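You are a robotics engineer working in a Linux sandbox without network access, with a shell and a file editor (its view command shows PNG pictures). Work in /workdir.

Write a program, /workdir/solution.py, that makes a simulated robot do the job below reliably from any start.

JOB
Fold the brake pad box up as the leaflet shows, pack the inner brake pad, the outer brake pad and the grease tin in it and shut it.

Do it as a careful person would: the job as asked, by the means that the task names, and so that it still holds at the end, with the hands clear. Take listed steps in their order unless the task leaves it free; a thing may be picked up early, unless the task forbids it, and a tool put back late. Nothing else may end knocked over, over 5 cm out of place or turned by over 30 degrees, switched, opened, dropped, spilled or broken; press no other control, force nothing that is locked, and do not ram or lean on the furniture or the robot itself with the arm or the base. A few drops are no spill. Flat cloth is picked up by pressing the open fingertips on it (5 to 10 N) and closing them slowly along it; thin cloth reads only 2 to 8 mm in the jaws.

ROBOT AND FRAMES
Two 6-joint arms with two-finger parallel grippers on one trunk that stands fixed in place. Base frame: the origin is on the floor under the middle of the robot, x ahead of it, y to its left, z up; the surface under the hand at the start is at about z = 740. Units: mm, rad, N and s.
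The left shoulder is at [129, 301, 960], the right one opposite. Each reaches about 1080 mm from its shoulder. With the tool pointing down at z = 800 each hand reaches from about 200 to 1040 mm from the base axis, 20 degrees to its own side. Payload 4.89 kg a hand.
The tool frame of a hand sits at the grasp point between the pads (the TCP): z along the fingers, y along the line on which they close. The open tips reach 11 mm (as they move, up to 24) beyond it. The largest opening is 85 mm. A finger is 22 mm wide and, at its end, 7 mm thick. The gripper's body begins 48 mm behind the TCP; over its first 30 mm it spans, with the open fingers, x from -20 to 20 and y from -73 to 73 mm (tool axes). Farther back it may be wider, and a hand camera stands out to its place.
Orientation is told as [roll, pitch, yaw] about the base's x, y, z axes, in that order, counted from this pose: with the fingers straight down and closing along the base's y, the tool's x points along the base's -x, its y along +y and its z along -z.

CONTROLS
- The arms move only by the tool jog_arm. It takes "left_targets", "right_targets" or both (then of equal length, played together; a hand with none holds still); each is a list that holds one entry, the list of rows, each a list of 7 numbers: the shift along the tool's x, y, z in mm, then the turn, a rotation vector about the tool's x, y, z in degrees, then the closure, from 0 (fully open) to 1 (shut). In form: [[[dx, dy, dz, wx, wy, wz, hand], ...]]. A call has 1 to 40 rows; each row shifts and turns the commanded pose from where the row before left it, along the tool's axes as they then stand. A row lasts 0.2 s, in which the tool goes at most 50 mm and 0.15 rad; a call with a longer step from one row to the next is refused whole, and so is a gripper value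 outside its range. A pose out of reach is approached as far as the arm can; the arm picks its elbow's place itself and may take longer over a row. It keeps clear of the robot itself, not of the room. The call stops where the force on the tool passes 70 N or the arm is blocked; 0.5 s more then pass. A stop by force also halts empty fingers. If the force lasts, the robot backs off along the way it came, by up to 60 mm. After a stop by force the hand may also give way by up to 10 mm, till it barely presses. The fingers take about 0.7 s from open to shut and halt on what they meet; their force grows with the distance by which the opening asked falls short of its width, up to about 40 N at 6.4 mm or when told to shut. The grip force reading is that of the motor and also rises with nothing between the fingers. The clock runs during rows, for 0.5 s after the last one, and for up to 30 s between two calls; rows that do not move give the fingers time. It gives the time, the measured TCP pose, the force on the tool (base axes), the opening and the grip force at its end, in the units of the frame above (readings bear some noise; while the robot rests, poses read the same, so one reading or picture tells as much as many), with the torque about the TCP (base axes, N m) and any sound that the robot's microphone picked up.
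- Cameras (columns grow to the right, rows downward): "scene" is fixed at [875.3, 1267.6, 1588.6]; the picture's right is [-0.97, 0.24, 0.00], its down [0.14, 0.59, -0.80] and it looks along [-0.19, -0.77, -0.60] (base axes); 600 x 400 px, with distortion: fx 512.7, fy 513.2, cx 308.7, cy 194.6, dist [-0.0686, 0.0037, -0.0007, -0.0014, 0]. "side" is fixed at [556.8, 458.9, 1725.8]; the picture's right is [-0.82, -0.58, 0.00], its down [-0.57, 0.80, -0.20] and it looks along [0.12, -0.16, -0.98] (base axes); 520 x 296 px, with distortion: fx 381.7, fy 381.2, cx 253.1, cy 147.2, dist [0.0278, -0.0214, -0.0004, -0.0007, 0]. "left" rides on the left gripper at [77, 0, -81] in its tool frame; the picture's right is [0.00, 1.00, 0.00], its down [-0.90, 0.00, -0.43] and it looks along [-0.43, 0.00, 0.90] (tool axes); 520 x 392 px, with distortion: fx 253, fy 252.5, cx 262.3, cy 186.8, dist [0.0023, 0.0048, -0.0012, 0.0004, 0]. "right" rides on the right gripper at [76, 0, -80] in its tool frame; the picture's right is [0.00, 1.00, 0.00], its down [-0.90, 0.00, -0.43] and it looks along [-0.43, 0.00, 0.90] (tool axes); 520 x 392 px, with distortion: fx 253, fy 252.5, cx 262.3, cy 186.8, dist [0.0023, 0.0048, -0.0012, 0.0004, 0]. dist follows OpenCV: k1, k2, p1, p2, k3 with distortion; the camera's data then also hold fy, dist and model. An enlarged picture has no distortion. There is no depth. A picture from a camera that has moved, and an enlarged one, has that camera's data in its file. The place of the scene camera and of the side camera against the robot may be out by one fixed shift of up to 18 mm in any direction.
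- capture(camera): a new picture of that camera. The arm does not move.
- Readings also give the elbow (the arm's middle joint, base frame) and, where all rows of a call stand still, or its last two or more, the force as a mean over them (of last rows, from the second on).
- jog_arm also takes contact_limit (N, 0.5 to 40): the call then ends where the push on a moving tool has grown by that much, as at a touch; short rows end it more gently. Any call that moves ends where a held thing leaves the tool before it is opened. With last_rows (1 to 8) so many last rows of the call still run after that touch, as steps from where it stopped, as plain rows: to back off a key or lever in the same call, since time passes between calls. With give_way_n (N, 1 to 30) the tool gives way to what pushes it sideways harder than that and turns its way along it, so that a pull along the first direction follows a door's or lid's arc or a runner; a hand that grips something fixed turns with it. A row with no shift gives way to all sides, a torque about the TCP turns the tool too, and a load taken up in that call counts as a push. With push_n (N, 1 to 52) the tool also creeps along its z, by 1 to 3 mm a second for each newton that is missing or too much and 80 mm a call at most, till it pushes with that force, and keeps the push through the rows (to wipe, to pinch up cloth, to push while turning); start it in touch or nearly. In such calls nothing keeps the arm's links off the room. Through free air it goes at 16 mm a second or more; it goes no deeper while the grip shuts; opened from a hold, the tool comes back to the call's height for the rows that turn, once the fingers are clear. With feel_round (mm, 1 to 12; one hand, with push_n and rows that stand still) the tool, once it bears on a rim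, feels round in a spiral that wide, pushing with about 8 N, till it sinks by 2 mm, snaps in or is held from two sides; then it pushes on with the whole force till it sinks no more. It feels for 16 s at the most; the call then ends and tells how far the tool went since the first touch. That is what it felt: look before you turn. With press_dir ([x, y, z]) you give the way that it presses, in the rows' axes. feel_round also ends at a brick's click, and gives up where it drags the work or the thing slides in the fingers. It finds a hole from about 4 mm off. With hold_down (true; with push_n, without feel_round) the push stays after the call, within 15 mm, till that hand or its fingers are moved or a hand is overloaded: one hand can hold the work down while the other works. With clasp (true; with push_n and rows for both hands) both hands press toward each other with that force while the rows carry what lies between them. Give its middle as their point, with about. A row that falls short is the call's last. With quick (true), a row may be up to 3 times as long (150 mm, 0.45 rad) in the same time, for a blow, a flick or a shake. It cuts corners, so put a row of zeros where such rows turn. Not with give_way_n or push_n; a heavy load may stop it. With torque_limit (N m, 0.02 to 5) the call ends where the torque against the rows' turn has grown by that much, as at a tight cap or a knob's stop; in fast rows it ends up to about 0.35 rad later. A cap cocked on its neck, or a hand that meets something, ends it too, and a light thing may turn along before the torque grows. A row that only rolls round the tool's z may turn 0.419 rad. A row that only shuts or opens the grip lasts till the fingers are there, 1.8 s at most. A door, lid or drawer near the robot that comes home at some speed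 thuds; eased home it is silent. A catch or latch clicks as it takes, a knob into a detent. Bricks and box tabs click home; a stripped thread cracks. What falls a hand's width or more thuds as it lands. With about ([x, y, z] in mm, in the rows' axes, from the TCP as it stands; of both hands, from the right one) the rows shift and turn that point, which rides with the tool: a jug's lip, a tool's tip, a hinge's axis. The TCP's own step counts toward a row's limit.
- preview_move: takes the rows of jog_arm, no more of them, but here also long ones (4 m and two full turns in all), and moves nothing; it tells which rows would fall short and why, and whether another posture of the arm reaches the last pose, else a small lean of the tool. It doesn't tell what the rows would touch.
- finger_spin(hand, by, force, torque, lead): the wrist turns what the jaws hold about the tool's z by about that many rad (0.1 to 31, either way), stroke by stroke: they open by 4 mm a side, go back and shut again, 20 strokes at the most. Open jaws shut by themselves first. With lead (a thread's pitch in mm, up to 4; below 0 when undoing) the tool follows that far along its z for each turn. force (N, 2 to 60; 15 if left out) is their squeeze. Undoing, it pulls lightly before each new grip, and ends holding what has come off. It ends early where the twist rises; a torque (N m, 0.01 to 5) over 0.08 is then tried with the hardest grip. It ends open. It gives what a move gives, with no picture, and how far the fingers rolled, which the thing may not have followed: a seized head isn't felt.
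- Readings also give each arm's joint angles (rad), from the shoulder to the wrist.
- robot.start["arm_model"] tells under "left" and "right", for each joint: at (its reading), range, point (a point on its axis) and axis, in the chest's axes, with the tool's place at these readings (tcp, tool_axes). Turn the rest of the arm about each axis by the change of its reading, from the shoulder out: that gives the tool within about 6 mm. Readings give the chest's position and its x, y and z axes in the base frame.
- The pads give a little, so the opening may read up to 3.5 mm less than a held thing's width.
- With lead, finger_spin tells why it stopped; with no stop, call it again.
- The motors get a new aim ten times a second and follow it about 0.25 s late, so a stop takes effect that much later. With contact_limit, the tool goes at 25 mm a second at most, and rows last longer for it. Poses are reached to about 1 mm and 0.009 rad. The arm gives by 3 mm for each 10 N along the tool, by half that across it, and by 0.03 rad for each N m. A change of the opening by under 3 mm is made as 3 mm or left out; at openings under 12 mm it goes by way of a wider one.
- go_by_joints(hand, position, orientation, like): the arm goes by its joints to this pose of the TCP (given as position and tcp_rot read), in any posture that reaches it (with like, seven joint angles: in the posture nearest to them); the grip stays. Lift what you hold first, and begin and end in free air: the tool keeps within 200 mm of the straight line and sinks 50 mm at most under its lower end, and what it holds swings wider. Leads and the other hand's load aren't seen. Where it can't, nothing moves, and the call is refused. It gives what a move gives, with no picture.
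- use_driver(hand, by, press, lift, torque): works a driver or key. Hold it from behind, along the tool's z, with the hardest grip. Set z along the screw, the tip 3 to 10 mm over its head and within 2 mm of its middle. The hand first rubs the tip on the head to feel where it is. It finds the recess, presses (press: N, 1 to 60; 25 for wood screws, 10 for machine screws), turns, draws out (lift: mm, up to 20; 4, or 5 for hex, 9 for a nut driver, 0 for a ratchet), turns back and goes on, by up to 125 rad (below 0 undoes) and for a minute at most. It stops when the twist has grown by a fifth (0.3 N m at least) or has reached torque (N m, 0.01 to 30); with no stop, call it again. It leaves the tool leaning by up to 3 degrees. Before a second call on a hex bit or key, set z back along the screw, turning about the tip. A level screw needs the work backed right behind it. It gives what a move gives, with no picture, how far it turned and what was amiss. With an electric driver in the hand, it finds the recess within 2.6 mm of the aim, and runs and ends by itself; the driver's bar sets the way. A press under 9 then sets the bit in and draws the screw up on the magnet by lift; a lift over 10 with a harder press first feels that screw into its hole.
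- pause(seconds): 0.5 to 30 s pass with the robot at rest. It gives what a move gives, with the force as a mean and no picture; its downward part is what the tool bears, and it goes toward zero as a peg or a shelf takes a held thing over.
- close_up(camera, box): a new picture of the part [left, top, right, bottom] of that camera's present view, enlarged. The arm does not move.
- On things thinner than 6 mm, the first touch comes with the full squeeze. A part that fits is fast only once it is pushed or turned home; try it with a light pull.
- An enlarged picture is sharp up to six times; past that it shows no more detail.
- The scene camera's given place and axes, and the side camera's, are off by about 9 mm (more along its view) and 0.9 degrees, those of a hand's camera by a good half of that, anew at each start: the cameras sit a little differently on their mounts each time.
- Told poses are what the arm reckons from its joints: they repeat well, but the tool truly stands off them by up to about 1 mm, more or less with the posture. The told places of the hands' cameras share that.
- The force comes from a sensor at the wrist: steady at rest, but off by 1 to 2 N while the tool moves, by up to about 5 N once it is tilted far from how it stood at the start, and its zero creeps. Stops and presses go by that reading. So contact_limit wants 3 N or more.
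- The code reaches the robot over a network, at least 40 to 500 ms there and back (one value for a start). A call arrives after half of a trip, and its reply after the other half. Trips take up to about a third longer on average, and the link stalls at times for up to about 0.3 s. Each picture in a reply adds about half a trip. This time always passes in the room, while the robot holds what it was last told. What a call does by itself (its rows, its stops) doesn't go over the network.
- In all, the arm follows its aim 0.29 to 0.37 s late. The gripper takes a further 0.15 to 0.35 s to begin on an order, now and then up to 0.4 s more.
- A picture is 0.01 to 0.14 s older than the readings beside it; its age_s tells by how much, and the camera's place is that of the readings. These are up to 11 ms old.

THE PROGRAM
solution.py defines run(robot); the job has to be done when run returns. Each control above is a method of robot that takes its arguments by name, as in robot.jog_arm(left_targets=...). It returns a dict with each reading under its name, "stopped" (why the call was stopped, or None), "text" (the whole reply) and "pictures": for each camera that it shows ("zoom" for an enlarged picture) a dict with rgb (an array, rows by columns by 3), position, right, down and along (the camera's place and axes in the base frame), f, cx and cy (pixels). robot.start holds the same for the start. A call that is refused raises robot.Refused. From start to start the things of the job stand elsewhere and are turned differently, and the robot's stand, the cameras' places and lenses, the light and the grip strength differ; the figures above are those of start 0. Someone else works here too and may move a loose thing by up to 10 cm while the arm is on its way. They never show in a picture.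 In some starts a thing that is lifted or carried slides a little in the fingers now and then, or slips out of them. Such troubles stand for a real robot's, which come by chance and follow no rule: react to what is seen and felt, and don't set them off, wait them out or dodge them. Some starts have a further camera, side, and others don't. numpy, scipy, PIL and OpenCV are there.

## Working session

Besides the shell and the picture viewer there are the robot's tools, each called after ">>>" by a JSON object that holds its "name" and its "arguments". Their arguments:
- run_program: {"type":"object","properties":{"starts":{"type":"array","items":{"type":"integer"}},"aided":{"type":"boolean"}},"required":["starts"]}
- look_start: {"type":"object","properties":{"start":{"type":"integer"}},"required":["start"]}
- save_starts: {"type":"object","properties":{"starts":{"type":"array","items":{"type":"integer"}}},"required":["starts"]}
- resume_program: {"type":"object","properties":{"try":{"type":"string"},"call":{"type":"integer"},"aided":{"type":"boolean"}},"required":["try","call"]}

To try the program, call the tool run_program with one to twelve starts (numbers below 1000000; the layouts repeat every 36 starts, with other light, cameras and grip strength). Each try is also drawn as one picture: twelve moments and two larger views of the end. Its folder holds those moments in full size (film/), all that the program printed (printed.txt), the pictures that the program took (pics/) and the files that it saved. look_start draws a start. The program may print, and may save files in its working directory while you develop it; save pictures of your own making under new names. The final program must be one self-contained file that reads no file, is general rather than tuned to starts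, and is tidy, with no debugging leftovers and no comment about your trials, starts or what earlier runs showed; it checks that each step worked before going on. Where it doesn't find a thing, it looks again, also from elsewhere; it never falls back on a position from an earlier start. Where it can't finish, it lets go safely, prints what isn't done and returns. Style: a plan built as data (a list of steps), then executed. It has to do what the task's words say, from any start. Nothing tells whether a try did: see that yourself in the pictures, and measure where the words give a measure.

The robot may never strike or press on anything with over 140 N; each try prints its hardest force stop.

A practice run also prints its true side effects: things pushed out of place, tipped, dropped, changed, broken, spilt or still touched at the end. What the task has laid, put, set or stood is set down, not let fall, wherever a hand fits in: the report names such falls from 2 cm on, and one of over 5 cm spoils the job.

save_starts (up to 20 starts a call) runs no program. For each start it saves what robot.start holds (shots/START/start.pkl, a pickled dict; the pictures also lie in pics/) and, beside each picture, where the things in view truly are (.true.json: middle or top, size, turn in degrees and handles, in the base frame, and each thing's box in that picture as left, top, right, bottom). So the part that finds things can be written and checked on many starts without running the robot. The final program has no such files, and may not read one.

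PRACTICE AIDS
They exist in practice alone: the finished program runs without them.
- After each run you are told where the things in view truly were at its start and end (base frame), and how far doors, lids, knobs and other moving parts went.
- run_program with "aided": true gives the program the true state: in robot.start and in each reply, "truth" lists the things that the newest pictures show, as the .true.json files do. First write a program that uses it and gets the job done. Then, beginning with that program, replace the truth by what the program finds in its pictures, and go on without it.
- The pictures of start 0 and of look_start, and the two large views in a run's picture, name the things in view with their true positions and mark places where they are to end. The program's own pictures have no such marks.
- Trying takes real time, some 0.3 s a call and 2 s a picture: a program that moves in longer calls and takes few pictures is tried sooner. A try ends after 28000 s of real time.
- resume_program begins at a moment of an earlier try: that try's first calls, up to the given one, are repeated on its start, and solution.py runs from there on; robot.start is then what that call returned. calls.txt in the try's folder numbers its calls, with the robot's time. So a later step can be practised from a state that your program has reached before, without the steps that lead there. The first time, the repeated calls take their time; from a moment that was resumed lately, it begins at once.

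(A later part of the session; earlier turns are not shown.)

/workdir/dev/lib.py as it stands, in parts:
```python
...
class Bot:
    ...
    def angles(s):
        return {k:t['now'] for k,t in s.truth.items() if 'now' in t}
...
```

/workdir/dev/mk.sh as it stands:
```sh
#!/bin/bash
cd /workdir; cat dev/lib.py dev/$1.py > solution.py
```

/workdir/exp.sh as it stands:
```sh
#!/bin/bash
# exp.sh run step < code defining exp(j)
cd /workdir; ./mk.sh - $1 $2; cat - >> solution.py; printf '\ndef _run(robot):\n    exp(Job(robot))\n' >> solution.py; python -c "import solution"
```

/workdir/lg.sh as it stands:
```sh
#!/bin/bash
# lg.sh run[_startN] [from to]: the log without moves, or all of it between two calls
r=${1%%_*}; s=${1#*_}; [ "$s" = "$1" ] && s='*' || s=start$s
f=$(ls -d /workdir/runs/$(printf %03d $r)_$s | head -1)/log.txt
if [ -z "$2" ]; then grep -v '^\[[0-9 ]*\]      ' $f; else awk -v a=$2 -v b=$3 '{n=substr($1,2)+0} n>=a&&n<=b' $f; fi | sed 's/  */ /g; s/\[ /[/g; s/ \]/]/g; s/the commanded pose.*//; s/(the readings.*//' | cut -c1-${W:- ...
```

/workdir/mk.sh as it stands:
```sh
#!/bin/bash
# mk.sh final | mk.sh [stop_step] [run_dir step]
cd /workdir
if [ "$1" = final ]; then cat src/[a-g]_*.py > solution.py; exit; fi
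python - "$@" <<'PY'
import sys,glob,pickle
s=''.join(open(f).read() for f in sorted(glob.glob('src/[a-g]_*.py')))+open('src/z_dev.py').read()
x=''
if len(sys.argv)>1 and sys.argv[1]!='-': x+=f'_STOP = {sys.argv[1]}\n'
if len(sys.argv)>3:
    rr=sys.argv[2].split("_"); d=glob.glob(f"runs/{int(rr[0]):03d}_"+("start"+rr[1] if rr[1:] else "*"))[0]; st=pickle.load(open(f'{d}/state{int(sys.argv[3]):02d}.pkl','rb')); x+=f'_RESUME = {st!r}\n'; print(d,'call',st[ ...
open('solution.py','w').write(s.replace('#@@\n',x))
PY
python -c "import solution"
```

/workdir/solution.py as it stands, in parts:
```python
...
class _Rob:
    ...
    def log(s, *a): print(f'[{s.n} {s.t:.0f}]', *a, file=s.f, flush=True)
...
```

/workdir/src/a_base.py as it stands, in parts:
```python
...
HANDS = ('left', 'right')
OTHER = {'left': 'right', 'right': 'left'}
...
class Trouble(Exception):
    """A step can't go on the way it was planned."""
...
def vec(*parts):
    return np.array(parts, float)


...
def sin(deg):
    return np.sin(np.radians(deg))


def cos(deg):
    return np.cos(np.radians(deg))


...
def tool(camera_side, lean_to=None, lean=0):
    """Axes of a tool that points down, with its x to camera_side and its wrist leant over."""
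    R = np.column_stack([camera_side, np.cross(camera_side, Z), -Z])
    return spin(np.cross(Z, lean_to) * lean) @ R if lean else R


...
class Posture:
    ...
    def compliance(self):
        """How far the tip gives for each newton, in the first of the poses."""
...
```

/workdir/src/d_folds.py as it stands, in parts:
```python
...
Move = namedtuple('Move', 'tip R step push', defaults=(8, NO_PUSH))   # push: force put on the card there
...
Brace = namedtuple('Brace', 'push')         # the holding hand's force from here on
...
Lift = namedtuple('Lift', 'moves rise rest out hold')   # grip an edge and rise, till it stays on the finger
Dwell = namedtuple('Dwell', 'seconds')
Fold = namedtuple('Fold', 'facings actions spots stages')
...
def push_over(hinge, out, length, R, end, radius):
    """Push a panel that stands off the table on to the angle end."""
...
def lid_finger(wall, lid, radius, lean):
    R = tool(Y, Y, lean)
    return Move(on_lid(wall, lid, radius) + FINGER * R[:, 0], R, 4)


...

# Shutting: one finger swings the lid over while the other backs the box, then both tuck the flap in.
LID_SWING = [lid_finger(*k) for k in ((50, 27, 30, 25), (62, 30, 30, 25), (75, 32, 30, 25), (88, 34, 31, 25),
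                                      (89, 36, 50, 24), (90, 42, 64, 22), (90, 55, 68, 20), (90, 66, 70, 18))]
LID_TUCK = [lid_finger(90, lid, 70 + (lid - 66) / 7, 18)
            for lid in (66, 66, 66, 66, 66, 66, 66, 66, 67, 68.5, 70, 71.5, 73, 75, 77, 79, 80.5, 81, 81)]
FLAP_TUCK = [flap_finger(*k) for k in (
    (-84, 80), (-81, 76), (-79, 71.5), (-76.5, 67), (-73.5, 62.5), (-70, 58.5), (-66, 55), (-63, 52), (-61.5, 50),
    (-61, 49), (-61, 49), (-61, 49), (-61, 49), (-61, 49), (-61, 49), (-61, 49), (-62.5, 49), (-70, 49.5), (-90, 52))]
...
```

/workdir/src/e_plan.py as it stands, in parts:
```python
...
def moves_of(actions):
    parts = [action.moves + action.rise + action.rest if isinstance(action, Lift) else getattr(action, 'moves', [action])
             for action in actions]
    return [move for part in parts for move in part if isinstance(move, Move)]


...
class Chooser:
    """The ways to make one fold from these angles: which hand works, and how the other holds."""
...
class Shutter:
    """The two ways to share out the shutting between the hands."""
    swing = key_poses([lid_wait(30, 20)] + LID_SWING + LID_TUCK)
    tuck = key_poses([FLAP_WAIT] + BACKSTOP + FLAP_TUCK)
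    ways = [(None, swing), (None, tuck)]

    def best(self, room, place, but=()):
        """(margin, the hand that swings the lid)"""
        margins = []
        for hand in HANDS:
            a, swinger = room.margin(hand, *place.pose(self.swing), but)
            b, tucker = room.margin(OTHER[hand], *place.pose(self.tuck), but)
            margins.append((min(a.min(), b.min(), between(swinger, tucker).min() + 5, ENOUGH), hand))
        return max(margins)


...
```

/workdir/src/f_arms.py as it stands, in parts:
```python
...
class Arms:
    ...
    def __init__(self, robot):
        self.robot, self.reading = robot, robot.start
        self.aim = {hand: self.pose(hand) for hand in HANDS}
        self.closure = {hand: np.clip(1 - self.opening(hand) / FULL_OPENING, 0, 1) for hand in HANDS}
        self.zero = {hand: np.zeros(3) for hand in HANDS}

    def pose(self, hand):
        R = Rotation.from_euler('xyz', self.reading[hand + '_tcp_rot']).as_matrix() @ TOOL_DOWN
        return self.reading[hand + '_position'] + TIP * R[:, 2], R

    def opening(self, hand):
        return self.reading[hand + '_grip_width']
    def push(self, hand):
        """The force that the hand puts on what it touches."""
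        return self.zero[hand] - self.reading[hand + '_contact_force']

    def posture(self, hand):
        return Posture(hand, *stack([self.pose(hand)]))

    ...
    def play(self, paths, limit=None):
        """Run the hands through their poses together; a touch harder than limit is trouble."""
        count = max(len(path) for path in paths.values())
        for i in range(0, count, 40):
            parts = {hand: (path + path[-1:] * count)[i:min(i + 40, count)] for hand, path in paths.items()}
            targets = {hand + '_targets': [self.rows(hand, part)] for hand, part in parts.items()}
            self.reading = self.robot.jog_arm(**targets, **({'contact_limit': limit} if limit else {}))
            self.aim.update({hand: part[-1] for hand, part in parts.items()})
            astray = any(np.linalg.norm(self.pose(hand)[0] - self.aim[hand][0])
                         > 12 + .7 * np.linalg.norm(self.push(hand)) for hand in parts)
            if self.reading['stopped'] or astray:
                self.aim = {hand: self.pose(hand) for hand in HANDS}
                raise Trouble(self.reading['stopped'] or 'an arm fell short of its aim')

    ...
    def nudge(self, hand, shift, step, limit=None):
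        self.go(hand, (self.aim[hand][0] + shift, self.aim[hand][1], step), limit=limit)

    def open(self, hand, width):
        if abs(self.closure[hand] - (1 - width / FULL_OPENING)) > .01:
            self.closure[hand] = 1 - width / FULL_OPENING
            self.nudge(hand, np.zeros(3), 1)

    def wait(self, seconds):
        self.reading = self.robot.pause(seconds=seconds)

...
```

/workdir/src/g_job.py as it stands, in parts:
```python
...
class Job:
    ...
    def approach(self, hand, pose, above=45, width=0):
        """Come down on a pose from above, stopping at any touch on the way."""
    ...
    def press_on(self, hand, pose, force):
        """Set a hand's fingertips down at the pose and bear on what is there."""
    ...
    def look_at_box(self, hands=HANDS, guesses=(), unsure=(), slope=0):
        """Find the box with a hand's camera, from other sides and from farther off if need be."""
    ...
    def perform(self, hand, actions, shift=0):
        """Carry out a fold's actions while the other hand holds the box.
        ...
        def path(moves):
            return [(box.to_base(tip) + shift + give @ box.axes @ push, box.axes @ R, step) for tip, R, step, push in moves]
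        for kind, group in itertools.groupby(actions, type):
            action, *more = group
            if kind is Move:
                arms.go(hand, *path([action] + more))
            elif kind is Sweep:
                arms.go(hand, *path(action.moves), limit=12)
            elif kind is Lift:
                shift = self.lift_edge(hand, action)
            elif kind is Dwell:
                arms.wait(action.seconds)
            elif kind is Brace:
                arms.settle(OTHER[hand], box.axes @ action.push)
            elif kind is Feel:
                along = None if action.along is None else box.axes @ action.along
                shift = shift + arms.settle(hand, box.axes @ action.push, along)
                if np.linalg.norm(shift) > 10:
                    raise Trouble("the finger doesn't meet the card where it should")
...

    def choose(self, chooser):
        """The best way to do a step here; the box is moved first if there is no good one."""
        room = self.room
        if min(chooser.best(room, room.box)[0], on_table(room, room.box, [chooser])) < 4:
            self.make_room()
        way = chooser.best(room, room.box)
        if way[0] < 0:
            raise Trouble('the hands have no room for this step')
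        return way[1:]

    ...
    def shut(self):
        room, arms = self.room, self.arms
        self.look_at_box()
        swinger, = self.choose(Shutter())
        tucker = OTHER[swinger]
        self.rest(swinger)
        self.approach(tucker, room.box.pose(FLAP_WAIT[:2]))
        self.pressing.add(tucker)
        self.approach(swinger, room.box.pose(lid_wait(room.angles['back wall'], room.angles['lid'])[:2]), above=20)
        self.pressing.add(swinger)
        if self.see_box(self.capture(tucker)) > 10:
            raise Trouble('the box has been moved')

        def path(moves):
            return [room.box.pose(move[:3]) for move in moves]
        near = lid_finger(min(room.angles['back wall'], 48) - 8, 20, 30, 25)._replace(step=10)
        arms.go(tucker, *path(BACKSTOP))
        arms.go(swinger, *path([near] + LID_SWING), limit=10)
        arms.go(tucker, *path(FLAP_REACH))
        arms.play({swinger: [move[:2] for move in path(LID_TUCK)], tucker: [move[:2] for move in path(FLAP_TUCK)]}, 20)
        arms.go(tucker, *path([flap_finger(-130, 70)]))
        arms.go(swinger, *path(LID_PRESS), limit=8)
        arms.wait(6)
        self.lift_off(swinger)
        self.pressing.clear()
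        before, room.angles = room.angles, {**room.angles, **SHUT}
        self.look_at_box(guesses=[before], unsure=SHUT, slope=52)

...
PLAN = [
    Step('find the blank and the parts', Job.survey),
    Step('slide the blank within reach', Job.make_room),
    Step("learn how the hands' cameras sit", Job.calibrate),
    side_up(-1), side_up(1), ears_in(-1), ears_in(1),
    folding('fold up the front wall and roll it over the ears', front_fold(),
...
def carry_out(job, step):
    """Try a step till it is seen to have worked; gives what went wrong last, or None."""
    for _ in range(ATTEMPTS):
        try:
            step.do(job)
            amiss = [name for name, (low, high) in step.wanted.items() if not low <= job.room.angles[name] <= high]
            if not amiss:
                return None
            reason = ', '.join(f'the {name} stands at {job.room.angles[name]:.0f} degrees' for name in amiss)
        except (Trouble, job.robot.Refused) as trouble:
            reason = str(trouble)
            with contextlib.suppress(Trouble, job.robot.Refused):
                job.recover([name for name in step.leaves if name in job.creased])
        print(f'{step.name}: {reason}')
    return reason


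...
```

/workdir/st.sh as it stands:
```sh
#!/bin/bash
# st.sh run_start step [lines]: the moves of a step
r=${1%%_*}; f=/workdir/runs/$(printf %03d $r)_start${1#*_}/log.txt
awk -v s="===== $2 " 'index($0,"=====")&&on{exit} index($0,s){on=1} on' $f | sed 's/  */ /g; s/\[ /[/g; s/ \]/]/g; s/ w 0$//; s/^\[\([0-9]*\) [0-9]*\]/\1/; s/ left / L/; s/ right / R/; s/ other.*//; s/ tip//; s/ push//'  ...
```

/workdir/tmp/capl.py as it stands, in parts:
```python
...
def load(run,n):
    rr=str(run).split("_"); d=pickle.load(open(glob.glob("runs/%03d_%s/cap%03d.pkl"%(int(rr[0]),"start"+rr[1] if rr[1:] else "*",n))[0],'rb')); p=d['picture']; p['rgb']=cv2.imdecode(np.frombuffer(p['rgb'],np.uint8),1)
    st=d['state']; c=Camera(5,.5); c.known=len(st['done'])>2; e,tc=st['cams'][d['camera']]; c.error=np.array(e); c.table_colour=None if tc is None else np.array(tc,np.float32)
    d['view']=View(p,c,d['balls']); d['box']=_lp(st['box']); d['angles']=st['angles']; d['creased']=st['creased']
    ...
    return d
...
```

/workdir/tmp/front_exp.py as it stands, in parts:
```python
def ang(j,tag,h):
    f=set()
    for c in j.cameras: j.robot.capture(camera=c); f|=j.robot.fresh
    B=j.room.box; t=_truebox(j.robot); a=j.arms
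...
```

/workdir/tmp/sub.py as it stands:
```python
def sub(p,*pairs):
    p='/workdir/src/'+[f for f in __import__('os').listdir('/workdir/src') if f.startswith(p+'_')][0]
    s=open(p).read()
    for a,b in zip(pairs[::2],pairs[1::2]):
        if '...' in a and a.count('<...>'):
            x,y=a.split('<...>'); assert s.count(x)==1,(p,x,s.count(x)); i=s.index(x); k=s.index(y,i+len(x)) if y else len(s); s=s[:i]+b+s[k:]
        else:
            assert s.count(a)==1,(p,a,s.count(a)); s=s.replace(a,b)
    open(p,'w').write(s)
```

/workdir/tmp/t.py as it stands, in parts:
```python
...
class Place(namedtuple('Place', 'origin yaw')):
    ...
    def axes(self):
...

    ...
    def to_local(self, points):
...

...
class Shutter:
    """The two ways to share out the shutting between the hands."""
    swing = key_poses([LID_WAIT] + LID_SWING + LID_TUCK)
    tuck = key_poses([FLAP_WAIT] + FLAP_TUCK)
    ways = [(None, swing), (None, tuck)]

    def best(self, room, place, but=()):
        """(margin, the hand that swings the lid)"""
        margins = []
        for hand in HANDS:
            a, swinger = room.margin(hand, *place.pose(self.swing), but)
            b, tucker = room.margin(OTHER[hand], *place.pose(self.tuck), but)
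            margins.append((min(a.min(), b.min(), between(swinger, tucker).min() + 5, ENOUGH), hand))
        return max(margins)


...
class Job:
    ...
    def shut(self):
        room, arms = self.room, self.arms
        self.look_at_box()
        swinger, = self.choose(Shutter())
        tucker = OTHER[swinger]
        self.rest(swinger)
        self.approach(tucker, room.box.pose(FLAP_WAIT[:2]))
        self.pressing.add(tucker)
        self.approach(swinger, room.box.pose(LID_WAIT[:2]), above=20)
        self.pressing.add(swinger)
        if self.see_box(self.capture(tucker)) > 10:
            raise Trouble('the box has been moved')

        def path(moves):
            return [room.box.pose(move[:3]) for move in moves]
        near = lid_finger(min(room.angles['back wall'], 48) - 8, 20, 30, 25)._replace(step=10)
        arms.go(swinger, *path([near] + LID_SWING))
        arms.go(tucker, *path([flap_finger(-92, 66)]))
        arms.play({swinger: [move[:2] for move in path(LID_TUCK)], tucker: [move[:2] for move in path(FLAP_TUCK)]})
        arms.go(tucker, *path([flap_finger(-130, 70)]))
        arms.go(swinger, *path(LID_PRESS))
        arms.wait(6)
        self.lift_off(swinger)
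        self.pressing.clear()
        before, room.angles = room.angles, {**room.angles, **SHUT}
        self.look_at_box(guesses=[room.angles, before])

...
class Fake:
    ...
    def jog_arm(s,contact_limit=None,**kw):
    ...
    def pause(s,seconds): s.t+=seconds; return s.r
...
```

```bash
cd /workdir/tmp; python - <<'E'
from sub import sub
sub('d',
"Dwell = namedtuple('Dwell', 'seconds')",
"""Shove = namedtuple('Shove', 'end')          # push the inner wall's foot forward till the tip is at this y
Seat = namedtuple('Seat', 'actions')        # repeat till the tabs are heard to click home
Dwell = namedtuple('Dwell', 'seconds')""",
"""            (-61, 57), (-54, 50), (-33, 49), (-32, 35), (-32, 4))]<...>                       Move(vec(0, -70, 58), R)""",
"""            (-61, 57), (-52, 50), (-33, 38), (-32, 30), (-32, 4.5))]
        stroke = [Move(vec(0, y, z), R, 1.5, vec(0, -ahead, up)) for y, z, ahead, up in (
            (-50, 9, 12, 6), (-52, 15, 12, 5), (-54.4, 16.6, 19, 3), (-54.7, 15.5, 24, -12), (-54.7, 9.3, 24, -14))]
        return done + [Brace(10 * Y - 48 * Z), Shove(-47), Seat(stroke + [Dwell(.5)]),
                       Move(vec(0, -48, 9), R, 3), Brace(-30 * Z), Move(vec(0, -44, 60), R),
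""",
"def lid_wait(wall, lid):<...>LID_TUCK =",
"""# Shutting: one finger swings the lid over while the other backs the box, then both tuck the flap in.
# The finger starts high on the lid, so that the gripper's body stays above the flap.
LID_WAIT = Move(vec(0, 255, 72), tool(Y, Y, 12))
LID_SWING = [lid_finger(60, 40, 70, 20)._replace(step=5)] + [lid_finger(*k) for k in (
    (64, 39, 48, 25), (70, 35, 30, 25), (78, 33, 30, 25), (88, 34, 31, 25),
    (89, 36, 50, 24), (90, 42, 64, 22), (90, 55, 68, 20), (90, 66, 70, 18))]
""")
sub('e',"[lid_wait(30, 20)]","[LID_WAIT]")
sub('f',
"""        self.zero = {hand: np.zeros(3) for hand in HANDS}
""","""        self.zero = {hand: np.zeros(3) for hand in HANDS}
        self.clicks = 0

    def note(self, reading):
        self.reading = reading
        self.clicks += reading['text'].count('click')
""",
"self.reading = self.robot.jog_arm(**targets, **({'contact_limit': limit} if limit else {}))","self.note(self.robot.jog_arm(**targets, **({'contact_limit': limit} if limit else {})))",
"self.reading = self.robot.pause(seconds=seconds)","self.note(self.robot.pause(seconds=seconds))")
sub('g',
"""            elif kind is Dwell:""",
"""            elif kind is Shove:
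                self.shove(hand, action.end, shift)
            elif kind is Seat:
                for _ in range(3):
                    self.perform(hand, action.actions, shift)
                    if arms.clicks >= 2:
                        break
            elif kind is Dwell:""",
"""    def choose(self, chooser):""",
'''    def shove(self, hand, end, shift):
        """The finger lifts a little as it pushes, so that the tabs ride over the floor."""
        arms, box = self.arms, self.room.box
        give, arms.clicks = arms.posture(hand).compliance(), 0
        for _ in range(16):
            _, back, up = arms.push(hand) @ box.axes
            if box.to_local(arms.pose(hand)[0] - shift)[1] < end:
                if back > -4:
                    raise Trouble('the inner wall has slipped from the finger')
                return
            if back < -32:
                break
            arms.nudge(hand, -2.5 * box.axes[:, 1] + give @ Z * np.clip(-.15 * back - up, -4, 6), 1.5)
        raise Trouble('the inner wall jams')

    def choose(self, chooser):''',
"room.box.pose(lid_wait(room.angles['back wall'], room.angles['lid'])[:2]), above=20)","room.box.pose(LID_WAIT[:2]), above=20)",
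"""        near = lid_finger(min(room.angles['back wall'], 48) - 8, 20, 30, 25)._replace(step=10)
""","",
"path([near] + LID_SWING)","path(LID_SWING)",
"[name for name in step.leaves if name in job.creased])\n        print","[name for name in {**step.leaves, **step.wanted} if name in job.creased])\n        print")
sub('e',"""    parts = [action.moves + action.rise""","""    parts = [action.moves + action.rise""")
E
cd ..; sed -n '/^def front_fold/,/^def wing_fold/p' src/d_folds.py; ./mk.sh 7 62_2 7
```

```text
def front_fold():
    """Roll the wall top and the inner wall over the ears and seat the tabs in their slots."""
    def actions(R, angles):
        flat = angles['front wall'] + angles['wall top'] + angles['inner wall'] < 12
        done = raise_edge(-117 * Y, -Y, 47, R, top=56, late=6, force=17) if flat else []
        done += [Move(vec(0, -183, 30), R), Move(vec(0, -182, 1), R)]
        done += [Move(vec(0, y, z), R, 3) for y, z in (
            (-173, 1), (-167, 8), (-161, 14), (-151, 24), (-136, 38), (-121, 50), (-106, 59), (-89, 63), (-73, 62),
            (-61, 57), (-52, 50), (-33, 38), (-32, 30), (-32, 4.5))]
        stroke = [Move(vec(0, y, z), R, 1.5, vec(0, -ahead, up)) for y, z, ahead, up in (
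            (-50, 9, 12, 6), (-52, 15, 12, 5), (-54.4, 16.6, 19, 3), (-54.7, 15.5, 24, -12), (-54.7, 9.3, 24, -14))]
        return done + [Brace(10 * Y - 48 * Z), Shove(-47), Seat(stroke + [Dwell(.5)]),
                       Move(vec(0, -48, 9), R, 3), Brace(-30 * Z), Move(vec(0, -44, 60), R),
                       Move(vec(0, -70, 58), R), Move(vec(0, -70, 46), R, 3, -22 * Z), Press(-22 * Z, 43, 49.5, 2),
                       Move(vec(0, -70, 62), R, 4)]
    return Fold(either_way(-Y), actions, [(x, 40) for x in (0, -20, 20, -40, 40)], [{}])


def wing_fold(s):
runs/062_start2 call 180
```

```bash
cd /workdir/tmp; python - <<'E'
from sub import sub
sub('d',"namedtuple('Seat', 'actions')        #","namedtuple('Seat', 'moves')          #")
sub('g',"self.perform(hand, action.actions, shift)","self.perform(hand, action.moves, shift)")
s=open('/workdir/mk.sh').read()
s=s.replace("st=pickle.load(open(f'{d}/state{int(sys.argv[3]):02d}.pkl','rb'));","a=sys.argv[3]; st=pickle.load(open(f'{d}/cap{int(a[1:]):03d}.pkl','rb'))['state'] if a[0]=='c' else pickle.load(open(f'{d}/state{int(a):02d}.pkl','rb'));")
open('/workdir/mk.sh','w').write(s)
E
cd ..; ./mk.sh 7 62_2 7
```

```text
runs/062_start2 call 180
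```

>>> {"name": "resume_program", "arguments": {"try": "062_start2", "call": 180, "aided": true}}

```text
start 2: the program ran to its end; ended at 627 s after 49 calls; force stops 0; side effects: none; picture: runs/064_start2/film.png
truly, at the start (base frame, mm): brake pad box middle [721.0, 379.0, 741.0], turned 106.0 degrees; inner brake pad middle [1062.0, 389.0, 749.0], turned -43.0 degrees; brake pad box inside top [720.0, 378.0, 743.0], turned 106.0 degrees; outer brake pad middle [833.0, 136.0, 749.0], turned 174.0 degrees; grease tin middle [697.0, 88.0, 749.0], turned -129.0 degrees; brake pad box right lid wing middle [511.0, 425.0, 741.0], turned to 0.0 degrees (shut 90.0, open 0.0); brake pad box right back ear middle [598.0, 461.0, 741.0], turned to 0.0 degrees (shut 90.0, open 0.0); brake pad box lid middle [542.0, 327.0, 741.0], turned to -0.0 degrees (shut 90.0, open 0.0); brake pad box back wall middle [629.0, 352.0, 741.0], turned to -0.0 degrees (shut 90.0, open 0.0); brake pad box right side middle [690.0, 488.0, 741.0], turned to 0.0 degrees (shut 90.0, open 0.0); brake pad box lid flap middle [460.0, 303.0, 741.0], turned to 0.0 degrees (shut 90.0, open 0.0); brake pad box left lid wing middle [569.0, 227.0, 741.0], turned to 0.0 degrees (shut 90.0, open 0.0); brake pad box left back ear middle [662.0, 244.0, 741.0], turned to 0.0 degrees (shut 90.0, open 0.0); brake pad box right front ear middle [784.0, 515.0, 741.0], turned to -0.0 degrees (shut 90.0, open 0.0); brake pad box left side middle [753.0, 270.0, 741.0], turned to 0.0 degrees (shut 90.0, open 0.0); brake pad box front wall middle [813.0, 406.0, 741.0], turned to -0.0 degrees (shut 90.0, open 0.0)
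truly, at the end (base frame, mm): brake pad box middle [656.0, 153.0, 741.0], turned 101.0 degrees; inner brake pad middle [1062.0, 389.0, 749.0], turned -43.0 degrees; brake pad box inside top [655.0, 153.0, 743.0], turned 101.0 degrees; outer brake pad middle [684.0, -87.0, 749.0], turned 173.0 degrees; grease tin middle [683.0, -180.0, 749.0], turned -129.0 degrees; brake pad box left back ear middle [599.0, 74.0, 763.0], turned to 88.6 degrees (shut 90.0, open 0.0); brake pad box left side middle [674.0, 63.0, 763.0], turned to 90.5 degrees (shut 90.0, open 0.0); brake pad box left lid wing middle [490.0, 16.0, 742.0], turned to 0.1 degrees (shut 90.0, open 0.0); brake pad box back wall middle [562.0, 135.0, 741.0], turned to -0.0 degrees (shut 90.0, open 0.0); brake pad box lid middle [473.0, 118.0, 742.0], turned to 0.0 degrees (shut 90.0, open 0.0); brake pad box right back ear middle [573.0, 205.0, 763.0], turned to 86.9 degrees (shut 90.0, open 0.0); brake pad box wall top middle [726.0, 166.0, 784.0], turned to 90.7 degrees (shut 90.0, open 0.0); brake pad box left front ear middle [738.0, 103.0, 763.0], turned to 89.6 degrees (shut 90.0, open 0.0); brake pad box inner wall middle [722.0, 166.0, 763.0], turned to 88.4 degrees (shut 90.0, open 0.0); brake pad box lid flap middle [389.0, 101.0, 742.0], turned to -0.0 degrees (shut 90.0, open 0.0); brake pad box front wall middle [729.0, 167.0, 763.0], turned to 89.3 degrees (shut 90.0, open 0.0)
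truly, parts that move: brake pad box right lid wing turns from 90 (shut) to 0 (open) degrees: 0 at the start, 0 to 0 on the way, 0 at the end; brake pad box right back ear turns from 90 (shut) to 0 (open) degrees: 0 at the start, 0 to 87 on the way, 86.9 at the end; brake pad box lid turns from 90 (shut) to 0 (open) degrees: -0 at the start, -0.2 to -0 on the way, 0 at the end; brake pad box back wall turns from 90 (shut) to 0 (open) degrees: -0 at the start, -0 to 0.3 on the way, -0 at the end; brake pad box right side turns from 90 (shut) to 0 (open) degrees: 0 at the start, 0 to 92.1 on the way, 90.8 at the end; brake pad box lid flap turns from 90 (shut) to 0 (open) degrees: 0 at the start, 0 to 0 on the way, -0 at the end; brake pad box left lid wing turns from 90 (shut) to 0 (open) degrees: 0 at the start, 0 to 0.1 on the way, 0.1 at the end; brake pad box left back ear turns from 90 (shut) to 0 (open) degrees: 0 at the start, 0 to 88.7 on the way, 88.6 at the end
```

```bash
cd /workdir; W=170 ./st.sh 64_2 7 45 19; ./mk.sh 7 62_3 7
```

```text
199 L1 [1.1 -175. -0.1] aim [-0.4 -167.9 -5.4] [0.2 19.6 -2.5]
200 L1 [1.1 -174.9 -0.1] aim [-0.2 -168.7 -5.8] [-1.6 16. -4.6]
201 L11 [1.6 -173.1 13.2] aim [0.6 -168.3 10.] [-0.1 14.3 -0.3]
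202 L22 [1.5 -183.7 36.] aim [0.9 -184.5 34.9] [0.2 -0.2 0.5]
205 L81 [0. -31.6 5.4] aim [-0. -31.9 4.5] [0.1 -3.4 -1.]
206 R3 [-34.1 29.5 5.3] aim [-34.4 39.4 -23.6] [1.9 12.9 -51.2]
207 R1 [-34.2 29.6 5.3] aim [-35.3 37.4 -21.2] [-2.2 10.5 -47.6]
208 L2 [-0.1 -32.9 4.7] aim [-0.1 -34.7 5.3] [-0.8 -4.9 0.2]
209 L2 [0.1 -34.9 4.2] aim [-0.2 -37.3 5.6] [-0.2 -5.9 1.4]
210 L2 [0. -36.5 3.5] aim [-0.1 -39.7 5.3] [-0.6 -7.2 0.5]
211 L2 [-0.1 -38.6 4.1] aim [-0.2 -42.3 5.6] [0.3 -8.7 0.6]
212 L2 [-0.1 -39. 4.2] aim [-0.2 -44.9 6.] [0.2 -15.8 0.8]
213 L2 [-0.4 -41.3 4.9] aim [-0.3 -47.7 6.8] [-0.6 -18.7 0.4]
214 L3 [-0.4 -44.8 6.] aim [-0.5 -50.6 8.1] [-0.2 -15.1 2.9]
215 L2 [-0.4 -47. 6.1] aim [-0.5 -53. 7.7] [-0.6 -15.9 0.7]
216 SOUND heard: click, click
216 L24 [-0.1 -55.3 9.6] aim [2.1 -62.7 6.2] [1.4 -25.5 -11.]
218 L6 [0. -49.2 9.7] aim [-0. -47.9 9.] [-0. -0.1 0.4]
219 R4 [-34.2 28.8 5.3] aim [-34.1 29.6 -7.9] [2.7 -3.1 -27.4]
220 R1 [-34.2 28.8 5.4] aim [-35.2 31.2 -10.2] [-0.6 0. -29.8]
221 L20 [0.4 -68.7 45.1] aim [1.4 -65.7 32.2] [1. -1.3 -24.9]
222 L1 [0.5 -68.7 45.1] aim [1.4 -65.7 33.8] [1.2 -1.1 -23.]
224 L8 [0.1 -70.7 62.3] aim [-0. -69.9 62.] [-0.3 -0.4 1.1]
226 R5 [-34. 27.1 6.3] aim [-33.3 26.3 5.9] [1.1 -0.6 -1.]
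227 R5 [-33.2 26.4 65.6] aim [-33.3 26.3 65.9] [-0.2 1.1 0.4]
229 see share 1.00 moved 2.0 box [656.6 151.6] 100.7 err [-1.4 -0.3] -0.3 | fw=90/89 wt=90/91 iw=90/88 ls=92/90 lfe=90/90 lbe=93/89 rs=93/91? rfe=87/90? rbe=87/87
229 END cpu 1
runs/062_start3 call 157
```

```bash
cd /workdir; ./exp.sh 62_2 c221 <<'E'
def exp(j):
    j.room.angles.update({'front wall':41,'wall top':54,'inner wall':38}); j.robot.log('===== 7 x')
    print(carry_out(j,PLAN[7]))
E
```

```text
runs/062_start2 call 221
```

>>> {"name": "resume_program", "arguments": {"try": "062_start2", "call": 221, "aided": true}}

```text
start 2: the program ran to its end; ended at 999 s after 131 calls; force stops 0; side effects: none; picture: runs/065_start2/film.png
truly, at the start (base frame, mm): brake pad box middle [721.0, 379.0, 741.0], turned 106.0 degrees; inner brake pad middle [1062.0, 389.0, 749.0], turned -43.0 degrees; brake pad box inside top [720.0, 378.0, 743.0], turned 106.0 degrees; outer brake pad middle [833.0, 136.0, 749.0], turned 174.0 degrees; grease tin middle [697.0, 88.0, 749.0], turned -129.0 degrees; brake pad box right lid wing middle [511.0, 425.0, 741.0], turned to 0.0 degrees (shut 90.0, open 0.0); brake pad box right back ear middle [598.0, 461.0, 741.0], turned to 0.0 degrees (shut 90.0, open 0.0); brake pad box lid middle [542.0, 327.0, 741.0], turned to -0.0 degrees (shut 90.0, open 0.0); brake pad box back wall middle [629.0, 352.0, 741.0], turned to -0.0 degrees (shut 90.0, open 0.0); brake pad box right side middle [690.0, 488.0, 741.0], turned to 0.0 degrees (shut 90.0, open 0.0); brake pad box lid flap middle [460.0, 303.0, 741.0], turned to 0.0 degrees (shut 90.0, open 0.0); brake pad box left lid wing middle [569.0, 227.0, 741.0], turned to 0.0 degrees (shut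 90.0, open 0.0); brake pad box left back ear middle [662.0, 244.0, 741.0], turned to 0.0 degrees (shut 90.0, open 0.0); brake pad box right front ear middle [784.0, 515.0, 741.0], turned to -0.0 degrees (shut 90.0, open 0.0); brake pad box left side middle [753.0, 270.0, 741.0], turned to 0.0 degrees (shut 90.0, open 0.0); brake pad box front wall middle [813.0, 406.0, 741.0], turned to -0.0 degrees (shut 90.0, open 0.0)
truly, at the end (base frame, mm): brake pad box middle [656.0, 154.0, 741.0], turned 103.0 degrees; inner brake pad middle [1062.0, 389.0, 749.0], turned -43.0 degrees; brake pad box inside top [655.0, 154.0, 743.0], turned 103.0 degrees; outer brake pad middle [684.0, -87.0, 749.0], turned 173.0 degrees; grease tin middle [683.0, -180.0, 749.0], turned -129.0 degrees; brake pad box left back ear middle [601.0, 74.0, 762.0], turned to 88.4 degrees (shut 90.0, open 0.0); brake pad box lid middle [475.0, 113.0, 742.0], turned to -0.1 degrees (shut 90.0, open 0.0); brake pad box left lid wing middle [494.0, 12.0, 742.0], turned to 0.1 degrees (shut 90.0, open 0.0); brake pad box back wall middle [563.0, 133.0, 742.0], turned to 0.1 degrees (shut 90.0, open 0.0); brake pad box right back ear middle [571.0, 203.0, 762.0], turned to 86.7 degrees (shut 90.0, open 0.0); brake pad box left side middle [676.0, 65.0, 763.0], turned to 92.0 degrees (shut 90.0, open 0.0); brake pad box lid flap middle [391.0, 95.0, 742.0], turned to 0.0 degrees (shut 90.0, open 0.0); brake pad box right lid wing middle [449.0, 214.0, 742.0], turned to 0.0 degrees (shut 90.0, open 0.0); brake pad box right side middle [637.0, 243.0, 763.0], turned to 92.0 degrees (shut 90.0, open 0.0); brake pad box inner wall middle [738.0, 172.0, 790.0], turned to 53.8 degrees (shut 90.0, open 0.0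); brake pad box left front ear middle [740.0, 107.0, 762.0], turned to 88.4 degrees (shut 90.0, open 0.0)
truly, parts that move: brake pad box right lid wing turns from 90 (shut) to 0 (open) degrees: 0 at the start, 0 to 0 on the way, 0 at the end; brake pad box right back ear turns from 90 (shut) to 0 (open) degrees: 0 at the start, 0 to 87 on the way, 86.7 at the end; brake pad box lid turns from 90 (shut) to 0 (open) degrees: -0 at the start, -0.2 to -0 on the way, -0.1 at the end; brake pad box back wall turns from 90 (shut) to 0 (open) degrees: -0 at the start, -0 to 0.4 on the way, 0.1 at the end; brake pad box right side turns from 90 (shut) to 0 (open) degrees: 0 at the start, 0 to 92.2 on the way, 92 at the end; brake pad box lid flap turns from 90 (shut) to 0 (open) degrees: 0 at the start, 0 to 0 on the way, 0 at the end; brake pad box left lid wing turns from 90 (shut) to 0 (open) degrees: 0 at the start, 0 to 0.1 on the way, 0.1 at the end; brake pad box left back ear turns from 90 (shut) to 0 (open) degrees: 0 at the start, 0 to 88.7 on the way, 88.4 at the end
fold up the front wall and roll it over the ears: the inner wall has slipped from the finger
fold up the front wall and roll it over the ears: the inner wall has slipped from the finger
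fold up the front wall and roll it over the ears: the inner wall has slipped from the finger
fold up the front wall and roll it over the ears: the inner wall has slipped from the finger
fold up the front wall and roll it over the ears: the inner wall has slipped from the finger
the inner wall has slipped from the finger
```

```bash
cd /workdir; W=170 ./lg.sh 65_2 230 270; ./mk.sh - 62_1 16
```

```text
[230 648] left 3 tip [0.5 -182.8 74.9] aim [0. -183. 75.] push [0.3 0.2 0.] other [0.6 -2.8 -16.] w 0
[231 650] left 6 tip [0.4 -183.2 30.1] aim [0. -183. 30.] push [-0.6 0.1 0.7] other [0.4 -2.8 -16.] w 0
[233 668] left 80 tip [0.3 -33.7 30.] aim [0. -32. 4.5] push [-6.6 -9.8 -47.5] other [-0. 0.8 -13.7] w 0
[234 670] right 7 tip [-33.6 35.9 5.1] aim [-34.3 46.6 -26.] push [-1.7 14.7 -54.5] other [-0.5 -0.1 -0.3] w 0
[235 672] right 2 tip [-33.5 36.1 5.2] aim [-33.5 43.6 -20.9] push [1.5 8.9 -46.8] other [-0.4 0.4 -0.1] w 0
[236 673] left 2 tip [0.7 -34.7 6.1] aim [-0. -34.5 4.5] push [-0.3 0.1 0.1] other [1.2 8.7 -46.5] w 0
[237 674] left 2 tip [1. -36.3 5.6] aim [0. -37. 4.5] push [-0.6 -0.5 0.] other [1.3 8.6 -46.8] w 0
[238 676] left 2 tip [0.4 -39.3 5.8] aim [-0. -39.5 4.5] push [-0.5 -0.2 0.] other [1.2 8.5 -46.8] w 0
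[239 677] left 2 tip [1. -42.5 5.9] aim [-0. -42. 4.5] push [-0.2 0.2 0.2] other [1.6 7.5 -47.5] w 0
[240 678] left 2 tip [0.7 -44.9 5.5] aim [0. -44.5 4.4] push [-0.8 -0.1 -0.2] other [1.4 8. -46.8] w 0
[241 680] left 2 tip [0.6 -47.1 5.2] aim [-0. -47. 4.5] push [-0.8 0.1 0.] other [1.2 7.9 -46.7] w 0
[241 680] TROUBLE the inner wall has slipped from the finger ['carry_out', 'carry_out', '<lambda>', 'crease', 'perform', 'shove']
[242 682] left 8 tip [0.9 -47.2 86.2] aim [0.6 -47.1 85.] push [-0.4 0.1 0.2] other [1.5 7.1 -47.4] w 0
[243 686] right 14 tip [-33.9 36.9 84.5] aim [-33.5 36.6 85.] push [-0.3 0.4 0.4] other [-0.4 -0.1 0.] w 0
[246 693] see share 1.00 moved 2.5 box [658.4 153.5] 102.6 err [-0.4 0.7] -0.4 | fw=48/51? wt=54/39? iw=38/54 ls=92/92 lfe=90/88 lbe=93/89 rs=93/92 rfe=87/88? rbe=87/87
[248 702] right 14 tip [-33.9 28.8 63.5] aim [-33.6 29.6 63.6] push [0.5 -0.3 0.3] other [-0.5 0. 0.5] w 0
[249 703] right 3 tip [-33.9 28.9 63.6] aim [-33.6 29.6 63.6] push [0.2 -0.3 0.2] other [-0.5 -0.2 0.2] w 0
[250 706] right 7 tip [-33.4 28.8 14.1] aim [-33.6 29.6 13.6] push [-0.6 -0.1 -0.3] other [-0.6 0.3 0.2] w 0
[251 708] right 2 tip [-33.6 28.8 6.3] aim [-33.6 29.6 5.6] push [-0.4 0.8 -2.] other [-0.7 0.2 0.1] w 0
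[252 709] right 3 tip [-33.6 28.7 5.2] aim [-33.6 29.6 -2.7] push [0.8 -2.6 -15.9] other [-0.5 0. 0.2] w 0
[254 713] see share 0.99 moved 2.6 box [660.2 152.4] 102.4 err [-1.8 -0.8] -0.6 | fw=48/51 wt=54/39 iw=38/54 ls=92/92 lfe=90/88 lbe=93/89 rs=93/92 rfe=87/88 rbe=87/87
[255 722] left 36 tip [-1.1 -183. 76.] aim [0. -183. 75.] push [-0.2 -0.2 -0.1] other [0.5 -2. -15.9] w 0
[256 723] left 3 tip [-0.3 -183. 75.5] aim [0. -183. 75.] push [-0.7 -0.2 0.] other [0.5 -1.8 -15.8] w 0
[257 726] left 6 tip [-0.2 -183.5 30.4] aim [0. -183. 30.] push [0.2 -0.1 -0.2] other [0.3 -1.8 -16.] w 0
[259 744] left 80 tip [-0.5 -32.6 4.8] aim [0. -32. 4.5] push [0.1 -0. -0.3] other [-0.2 -0.8 -15.5] w 0
[260 746] right 7 tip [-32.3 30.1 5.2] aim [-33.3 41.6 -25.3] push [-2.3 17.3 -51.8] other [0.4 -0.2 0.] w 0
[261 747] right 2 tip [-32.3 30.4 5.2] aim [-32.6 38.1 -21.4] push [-0.3 10.1 -47.2] other [0.3 -0.2 -0.4] w 0
[262 749] left 2 tip [-0.3 -34.9 5.2] aim [-0. -34.6 4.7] push [-0. -0.2 -0.1] other [-0.1 10. -47.] w 0
[263 750] left 2 tip [-0.2 -38.4 5.4] aim [-0. -37.1 4.8] push [0.4 -0.5 0.3] other [-0.2 9.8 -47.3] w 0
[264 751] left 2 tip [-0.1 -39.9 4.8] aim [-0. -39.6 4.7] push [0.5 -0.1 0.] other [-0.2 9.7 -47.2] w 0
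[265 752] left 2 tip [-0.4 -42.8 4.8] aim [-0. -42.1 4.7] push [0.3 -0.4 0.1] other [-0.6 7.5 -47.4] w 0
[266 754] left 2 tip [-0.3 -44.8 4.8] aim [-0. -44.6 4.7] push [0.5 -0.1 -0.2] other [-0.6 7.3 -47.3] w 0
[267 755] left 2 tip [-0.4 -47.5 5.1] aim [-0. -47.1 4.8] push [0.1 0.2 0.2] other [-0.5 7.1 -47.3] w 0
[267 755] TROUBLE the inner wall has slipped from the finger ['carry_out', 'carry_out', '<lambda>', 'crease', 'perform', 'shove']
[268 758] left 8 tip [-0.7 -48.3 85.] aim [-0.4 -47.5 85.] push [0.4 0.1 0.4] other [-0.4 6.9 -47.4] w 0
[269 761] right 14 tip [-32.4 30.5 85.9] aim [-32.3 30.9 85.] push [-0.7 0.7 -0.1] other [0.4 0.3 0.3] w 0
runs/062_start1 call 455
```

```bash
cd /workdir; (cat tmp/front_exp.py; cat <<'E'
def exp(j):
    room=j.room; step=PLAN[7]; room.angles.update({'front wall':41,'wall top':54,'inner wall':38})
    h, actions, hold = j.choose(Chooser(step.fold, room.angles)); holder=OTHER[h]; R=actions[0].R
    j.press_on(holder, room.box.pose(hold), 15); j.look_at_box([h])
    first=push_over(-74*Y,-Y,47,R,90,38)
    j.approach(h, room.box.pose((first[0].tip+25*Z,R))); j.pressing.add(h)
    j.perform(h,first); ang(j,'up',h)
    for y,z in ((-86,47),(-80,49),(-68,48.7),(-56,48.5),(-49,45),(-42,37),(-36,27),(-32,15),(-32,4.5)):
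        j.perform(h,[Move(vec(0,y,z),R,3)]); ang(j,f'{y},{z}',h)
    k=[i for i,a in enumerate(actions) if isinstance(a,Brace)][0]
    j.perform(h,actions[k:]); ang(j,'end',h)
E
) | ./exp.sh 62_2 c221
```

```text
runs/062_start2 call 221
```

>>> {"name": "resume_program", "arguments": {"try": "062_start2", "call": 221, "aided": true}}

```text
start 2: the program ran to its end; ended at 703 s after 69 calls; force stops 0; side effects: pad box is still touched; pad box inner is still touched; picture: runs/066_start2/film.png
truly, at the start (base frame, mm): brake pad box middle [721.0, 379.0, 741.0], turned 106.0 degrees; inner brake pad middle [1062.0, 389.0, 749.0], turned -43.0 degrees; brake pad box inside top [720.0, 378.0, 743.0], turned 106.0 degrees; outer brake pad middle [833.0, 136.0, 749.0], turned 174.0 degrees; grease tin middle [697.0, 88.0, 749.0], turned -129.0 degrees; brake pad box right lid wing middle [511.0, 425.0, 741.0], turned to 0.0 degrees (shut 90.0, open 0.0); brake pad box right back ear middle [598.0, 461.0, 741.0], turned to 0.0 degrees (shut 90.0, open 0.0); brake pad box lid middle [542.0, 327.0, 741.0], turned to -0.0 degrees (shut 90.0, open 0.0); brake pad box back wall middle [629.0, 352.0, 741.0], turned to -0.0 degrees (shut 90.0, open 0.0); brake pad box right side middle [690.0, 488.0, 741.0], turned to 0.0 degrees (shut 90.0, open 0.0); brake pad box lid flap middle [460.0, 303.0, 741.0], turned to 0.0 degrees (shut 90.0, open 0.0); brake pad box left lid wing middle [569.0, 227.0, 741.0], turned to 0.0 degrees (shut 90.0, open 0.0); brake pad box left back ear middle [662.0, 244.0, 741.0], turned to 0.0 degrees (shut 90.0, open 0.0); brake pad box right front ear middle [784.0, 515.0, 741.0], turned to -0.0 degrees (shut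 90.0, open 0.0); brake pad box left side middle [753.0, 270.0, 741.0], turned to 0.0 degrees (shut 90.0, open 0.0); brake pad box front wall middle [813.0, 406.0, 741.0], turned to -0.0 degrees (shut 90.0, open 0.0)
truly, at the end (base frame, mm): brake pad box middle [665.0, 154.0, 741.0], turned 101.0 degrees; inner brake pad middle [1062.0, 389.0, 749.0], turned -43.0 degrees; brake pad box inside top [663.0, 154.0, 743.0], turned 101.0 degrees; outer brake pad middle [684.0, -87.0, 749.0], turned 173.0 degrees; grease tin middle [683.0, -180.0, 749.0], turned -129.0 degrees; brake pad box inner wall middle [723.0, 165.0, 776.0], turned to 95.8 degrees (shut 90.0, open 0.0); brake pad box left back ear middle [607.0, 76.0, 762.0], turned to 88.6 degrees (shut 90.0, open 0.0); brake pad box front wall middle [740.0, 168.0, 763.0], turned to 82.8 degrees (shut 90.0, open 0.0); brake pad box wall top middle [741.0, 168.0, 787.0], turned to 42.4 degrees (shut 90.0, open 0.0); brake pad box left side middle [682.0, 65.0, 763.0], turned to 92.1 degrees (shut 90.0, open 0.0); brake pad box back wall middle [571.0, 136.0, 741.0], turned to 0.3 degrees (shut 90.0, open 0.0); brake pad box right front ear middle [723.0, 229.0, 762.0], turned to 89.4 degrees (shut 90.0, open 0.0); brake pad box right side middle [648.0, 243.0, 763.0], turned to 92.0 degrees (shut 90.0, open 0.0); brake pad box right back ear middle [582.0, 206.0, 762.0], turned to 86.8 degrees (shut 90.0, open 0.0); brake pad box lid middle [482.0, 120.0, 742.0], turned to -0.2 degrees (shut 90.0, open 0.0); brake pad box left lid wing middle [498.0, 18.0, 742.0], turned to 0.1 degrees (shut 90.0, open 0.0)
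truly, parts that move: brake pad box right lid wing turns from 90 (shut) to 0 (open) degrees: 0 at the start, 0 to 0 on the way, 0 at the end; brake pad box right back ear turns from 90 (shut) to 0 (open) degrees: 0 at the start, 0 to 86.9 on the way, 86.8 at the end; brake pad box lid turns from 90 (shut) to 0 (open) degrees: -0 at the start, -0.2 to -0 on the way, -0.2 at the end; brake pad box back wall turns from 90 (shut) to 0 (open) degrees: -0 at the start, -0 to 0.3 on the way, 0.3 at the end; brake pad box right side turns from 90 (shut) to 0 (open) degrees: 0 at the start, 0 to 92.1 on the way, 92 at the end; brake pad box lid flap turns from 90 (shut) to 0 (open) degrees: 0 at the start, 0 to 0 on the way, -0 at the end; brake pad box left lid wing turns from 90 (shut) to 0 (open) degrees: 0 at the start, 0 to 0.1 on the way, 0.1 at the end; brake pad box left back ear turns from 90 (shut) to 0 (open) degrees: 0 at the start, 0 to 88.6 on the way, 88.6 at the end
Traceback (most recent call last):
  File "solution.py", line 2071, in run
    try: _run(R)
         ~~~~^^^
  File "solution.py", line 2100, in _run
    exp(Job(robot))
    ~~~^^^^^^^^^^^^
  File "solution.py", line 2097, in exp
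    j.perform(h,actions[k:]); ang(j,'end',h)
    ~~~~~~~~~^^^^^^^^^^^^^^^
  File "solution.py", line 1677, in perform
    self.shove(hand, action.end, shift)
    ~~~~~~~~~~^^^^^^^^^^^^^^^^^^^^^^^^^
  File "solution.py", line 1729, in shove
    raise Trouble('the inner wall jams')
<run_path>.Trouble: the inner wall jams
```

```bash
cd /workdir; ./lg.sh 66_2; ./mk.sh - 62_1 16
```

```text
[228 638] see share 0.99 moved 8.8 box [660.6 153.2] 102.5 err [-1.2 -1.4] -0.5 | fw=41/41 wt=54/54 iw=38/38 ls=92/90 lfe=90/88 lbe=93/89 rs=93/91 rfe=87/87 rbe=87/87
[236 656] up fw88 wt54 iw38 ls90 rs91 lfe90 rfe90 box 1.4 tip [-86.9 39.3] F [2. 1.2] hold [-2. -15.9]
[241 660] -86,47 fw85 wt54 iw38 ls90 rs91 lfe89 rfe89 box 1.4 tip [-86.3 47.7] F [1.6 -0.3] hold [-1.5 -15.6]
[246 663] -80,49 fw78 wt59 iw38 ls90 rs91 lfe89 rfe89 box 1.4 tip [-80.1 50.2] F [1. -1.3] hold [-1.8 -16.]
[251 667] -68,48.7 fw71 wt66 iw41 ls90 rs91 lfe89 rfe89 box 1.4 tip [-67.6 48.8] F [0.4 -0.9] hold [-1.7 -16.]
[256 671] -56,48.5 fw65 wt69 iw44 ls90 rs91 lfe88 rfe88 box 1.4 tip [-55.5 47.8] F [0.5 -1.] hold [-1.5 -15.7]
[261 674] -49,45 fw68 wt72 iw45 ls90 rs91 lfe88 rfe88 box 1.4 tip [-49. 45.2] F [0.3 -1.8] hold [-1.4 -15.5]
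[266 678] -42,37 fw69 wt68 iw52 ls91 rs91 lfe93 rfe93 box 1.4 tip [-44. 42.7] F [3.8 -11.5] hold [-1.1 -15.6]
[271 681] -36,27 fw75 wt59 iw64 ls92 rs92 lfe97 rfe97 box 1.4 tip [-39.4 38.8] F [2.8 -23.7] hold [-0.2 -15.1]
[276 685] -32,15 fw82 wt58 iw76 ls92 rs92 lfe91 rfe89 box 0.5 tip [-29.9 17.4] F [-4.2 -1.7] hold [-2.2 -16.8]
[281 688] -32,4.5 fw82 wt58 iw76 ls92 rs92 lfe89 rfe89 box 0.2 tip [-29.5 3.8] F [-4.6 -2.1] hold [0.2 -15.9]
[290 703] TROUBLE the inner wall jams ['<module>', 'run', '_run', 'exp', 'perform', 'shove']
[290 703] Traceback (most recent call last):
 File "solution.py", line 2071, in run
 try: _run(R)
 ~~~~^^^
 File "solution.py", line 2100, in _run
 exp(Job(robot))
 ~~~^^^^^^^^^^^^
 File "solution.py", line 2097, in exp
 j.perform(h,actions[k:]); ang(j,'end',h)
 ~~~~~~~~~^^^^^^^^^^^^^^^
 File "solution.py", line 1677, in perform
 self.shove(hand, action.end, shift)
 ~~~~~~~~~~^^^^^^^^^^^^^^^^^^^^^^^^^
 File "solution.py", line 1729, in shove
 raise Trouble('the inner wall jams')
<run_path>.Trouble: the inner wall jams

[290 703] END cpu 2
runs/062_start1 call 455
```

```bash
cd /workdir; (cat tmp/front_exp.py; cat <<'E'
def exp(j):
    room=j.room; step=PLAN[7]; room.angles.update({'front wall':41,'wall top':54,'inner wall':38})
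    h, actions, hold = j.choose(Chooser(step.fold, room.angles)); holder=OTHER[h]; R=actions[0].R
    j.press_on(holder, room.box.pose(hold), 15); j.look_at_box([h])
    first=push_over(-74*Y,-Y,47,R,90,38)
    j.approach(h, room.box.pose((first[0].tip+25*Z,R))); j.pressing.add(h)
    j.perform(h,[Brace(-30*Z)]+first); ang(j,'up',h)
    for y,z,lean in ((-95,33,28),(-92,39,28),(-84,42.5,28),(-76,45,28),(-67,44.5,28),(-61,42,24),(-56,38,16),(-51,32,8),(-46,24,0),(-43,15,0),(-43,4.5,0)):
        j.perform(h,[Move(vec(0,y+11*cos(lean),z+11*sin(lean)),tool(R[:,0],-Y,lean),3)]); ang(j,f'{y},{z}',h)
    k=[i for i,a in enumerate(actions) if isinstance(a,Brace)][0]
    j.perform(h,actions[k:]); ang(j,'end',h)
E
) | ./exp.sh 62_2 c221
```

```text
runs/062_start2 call 221
```

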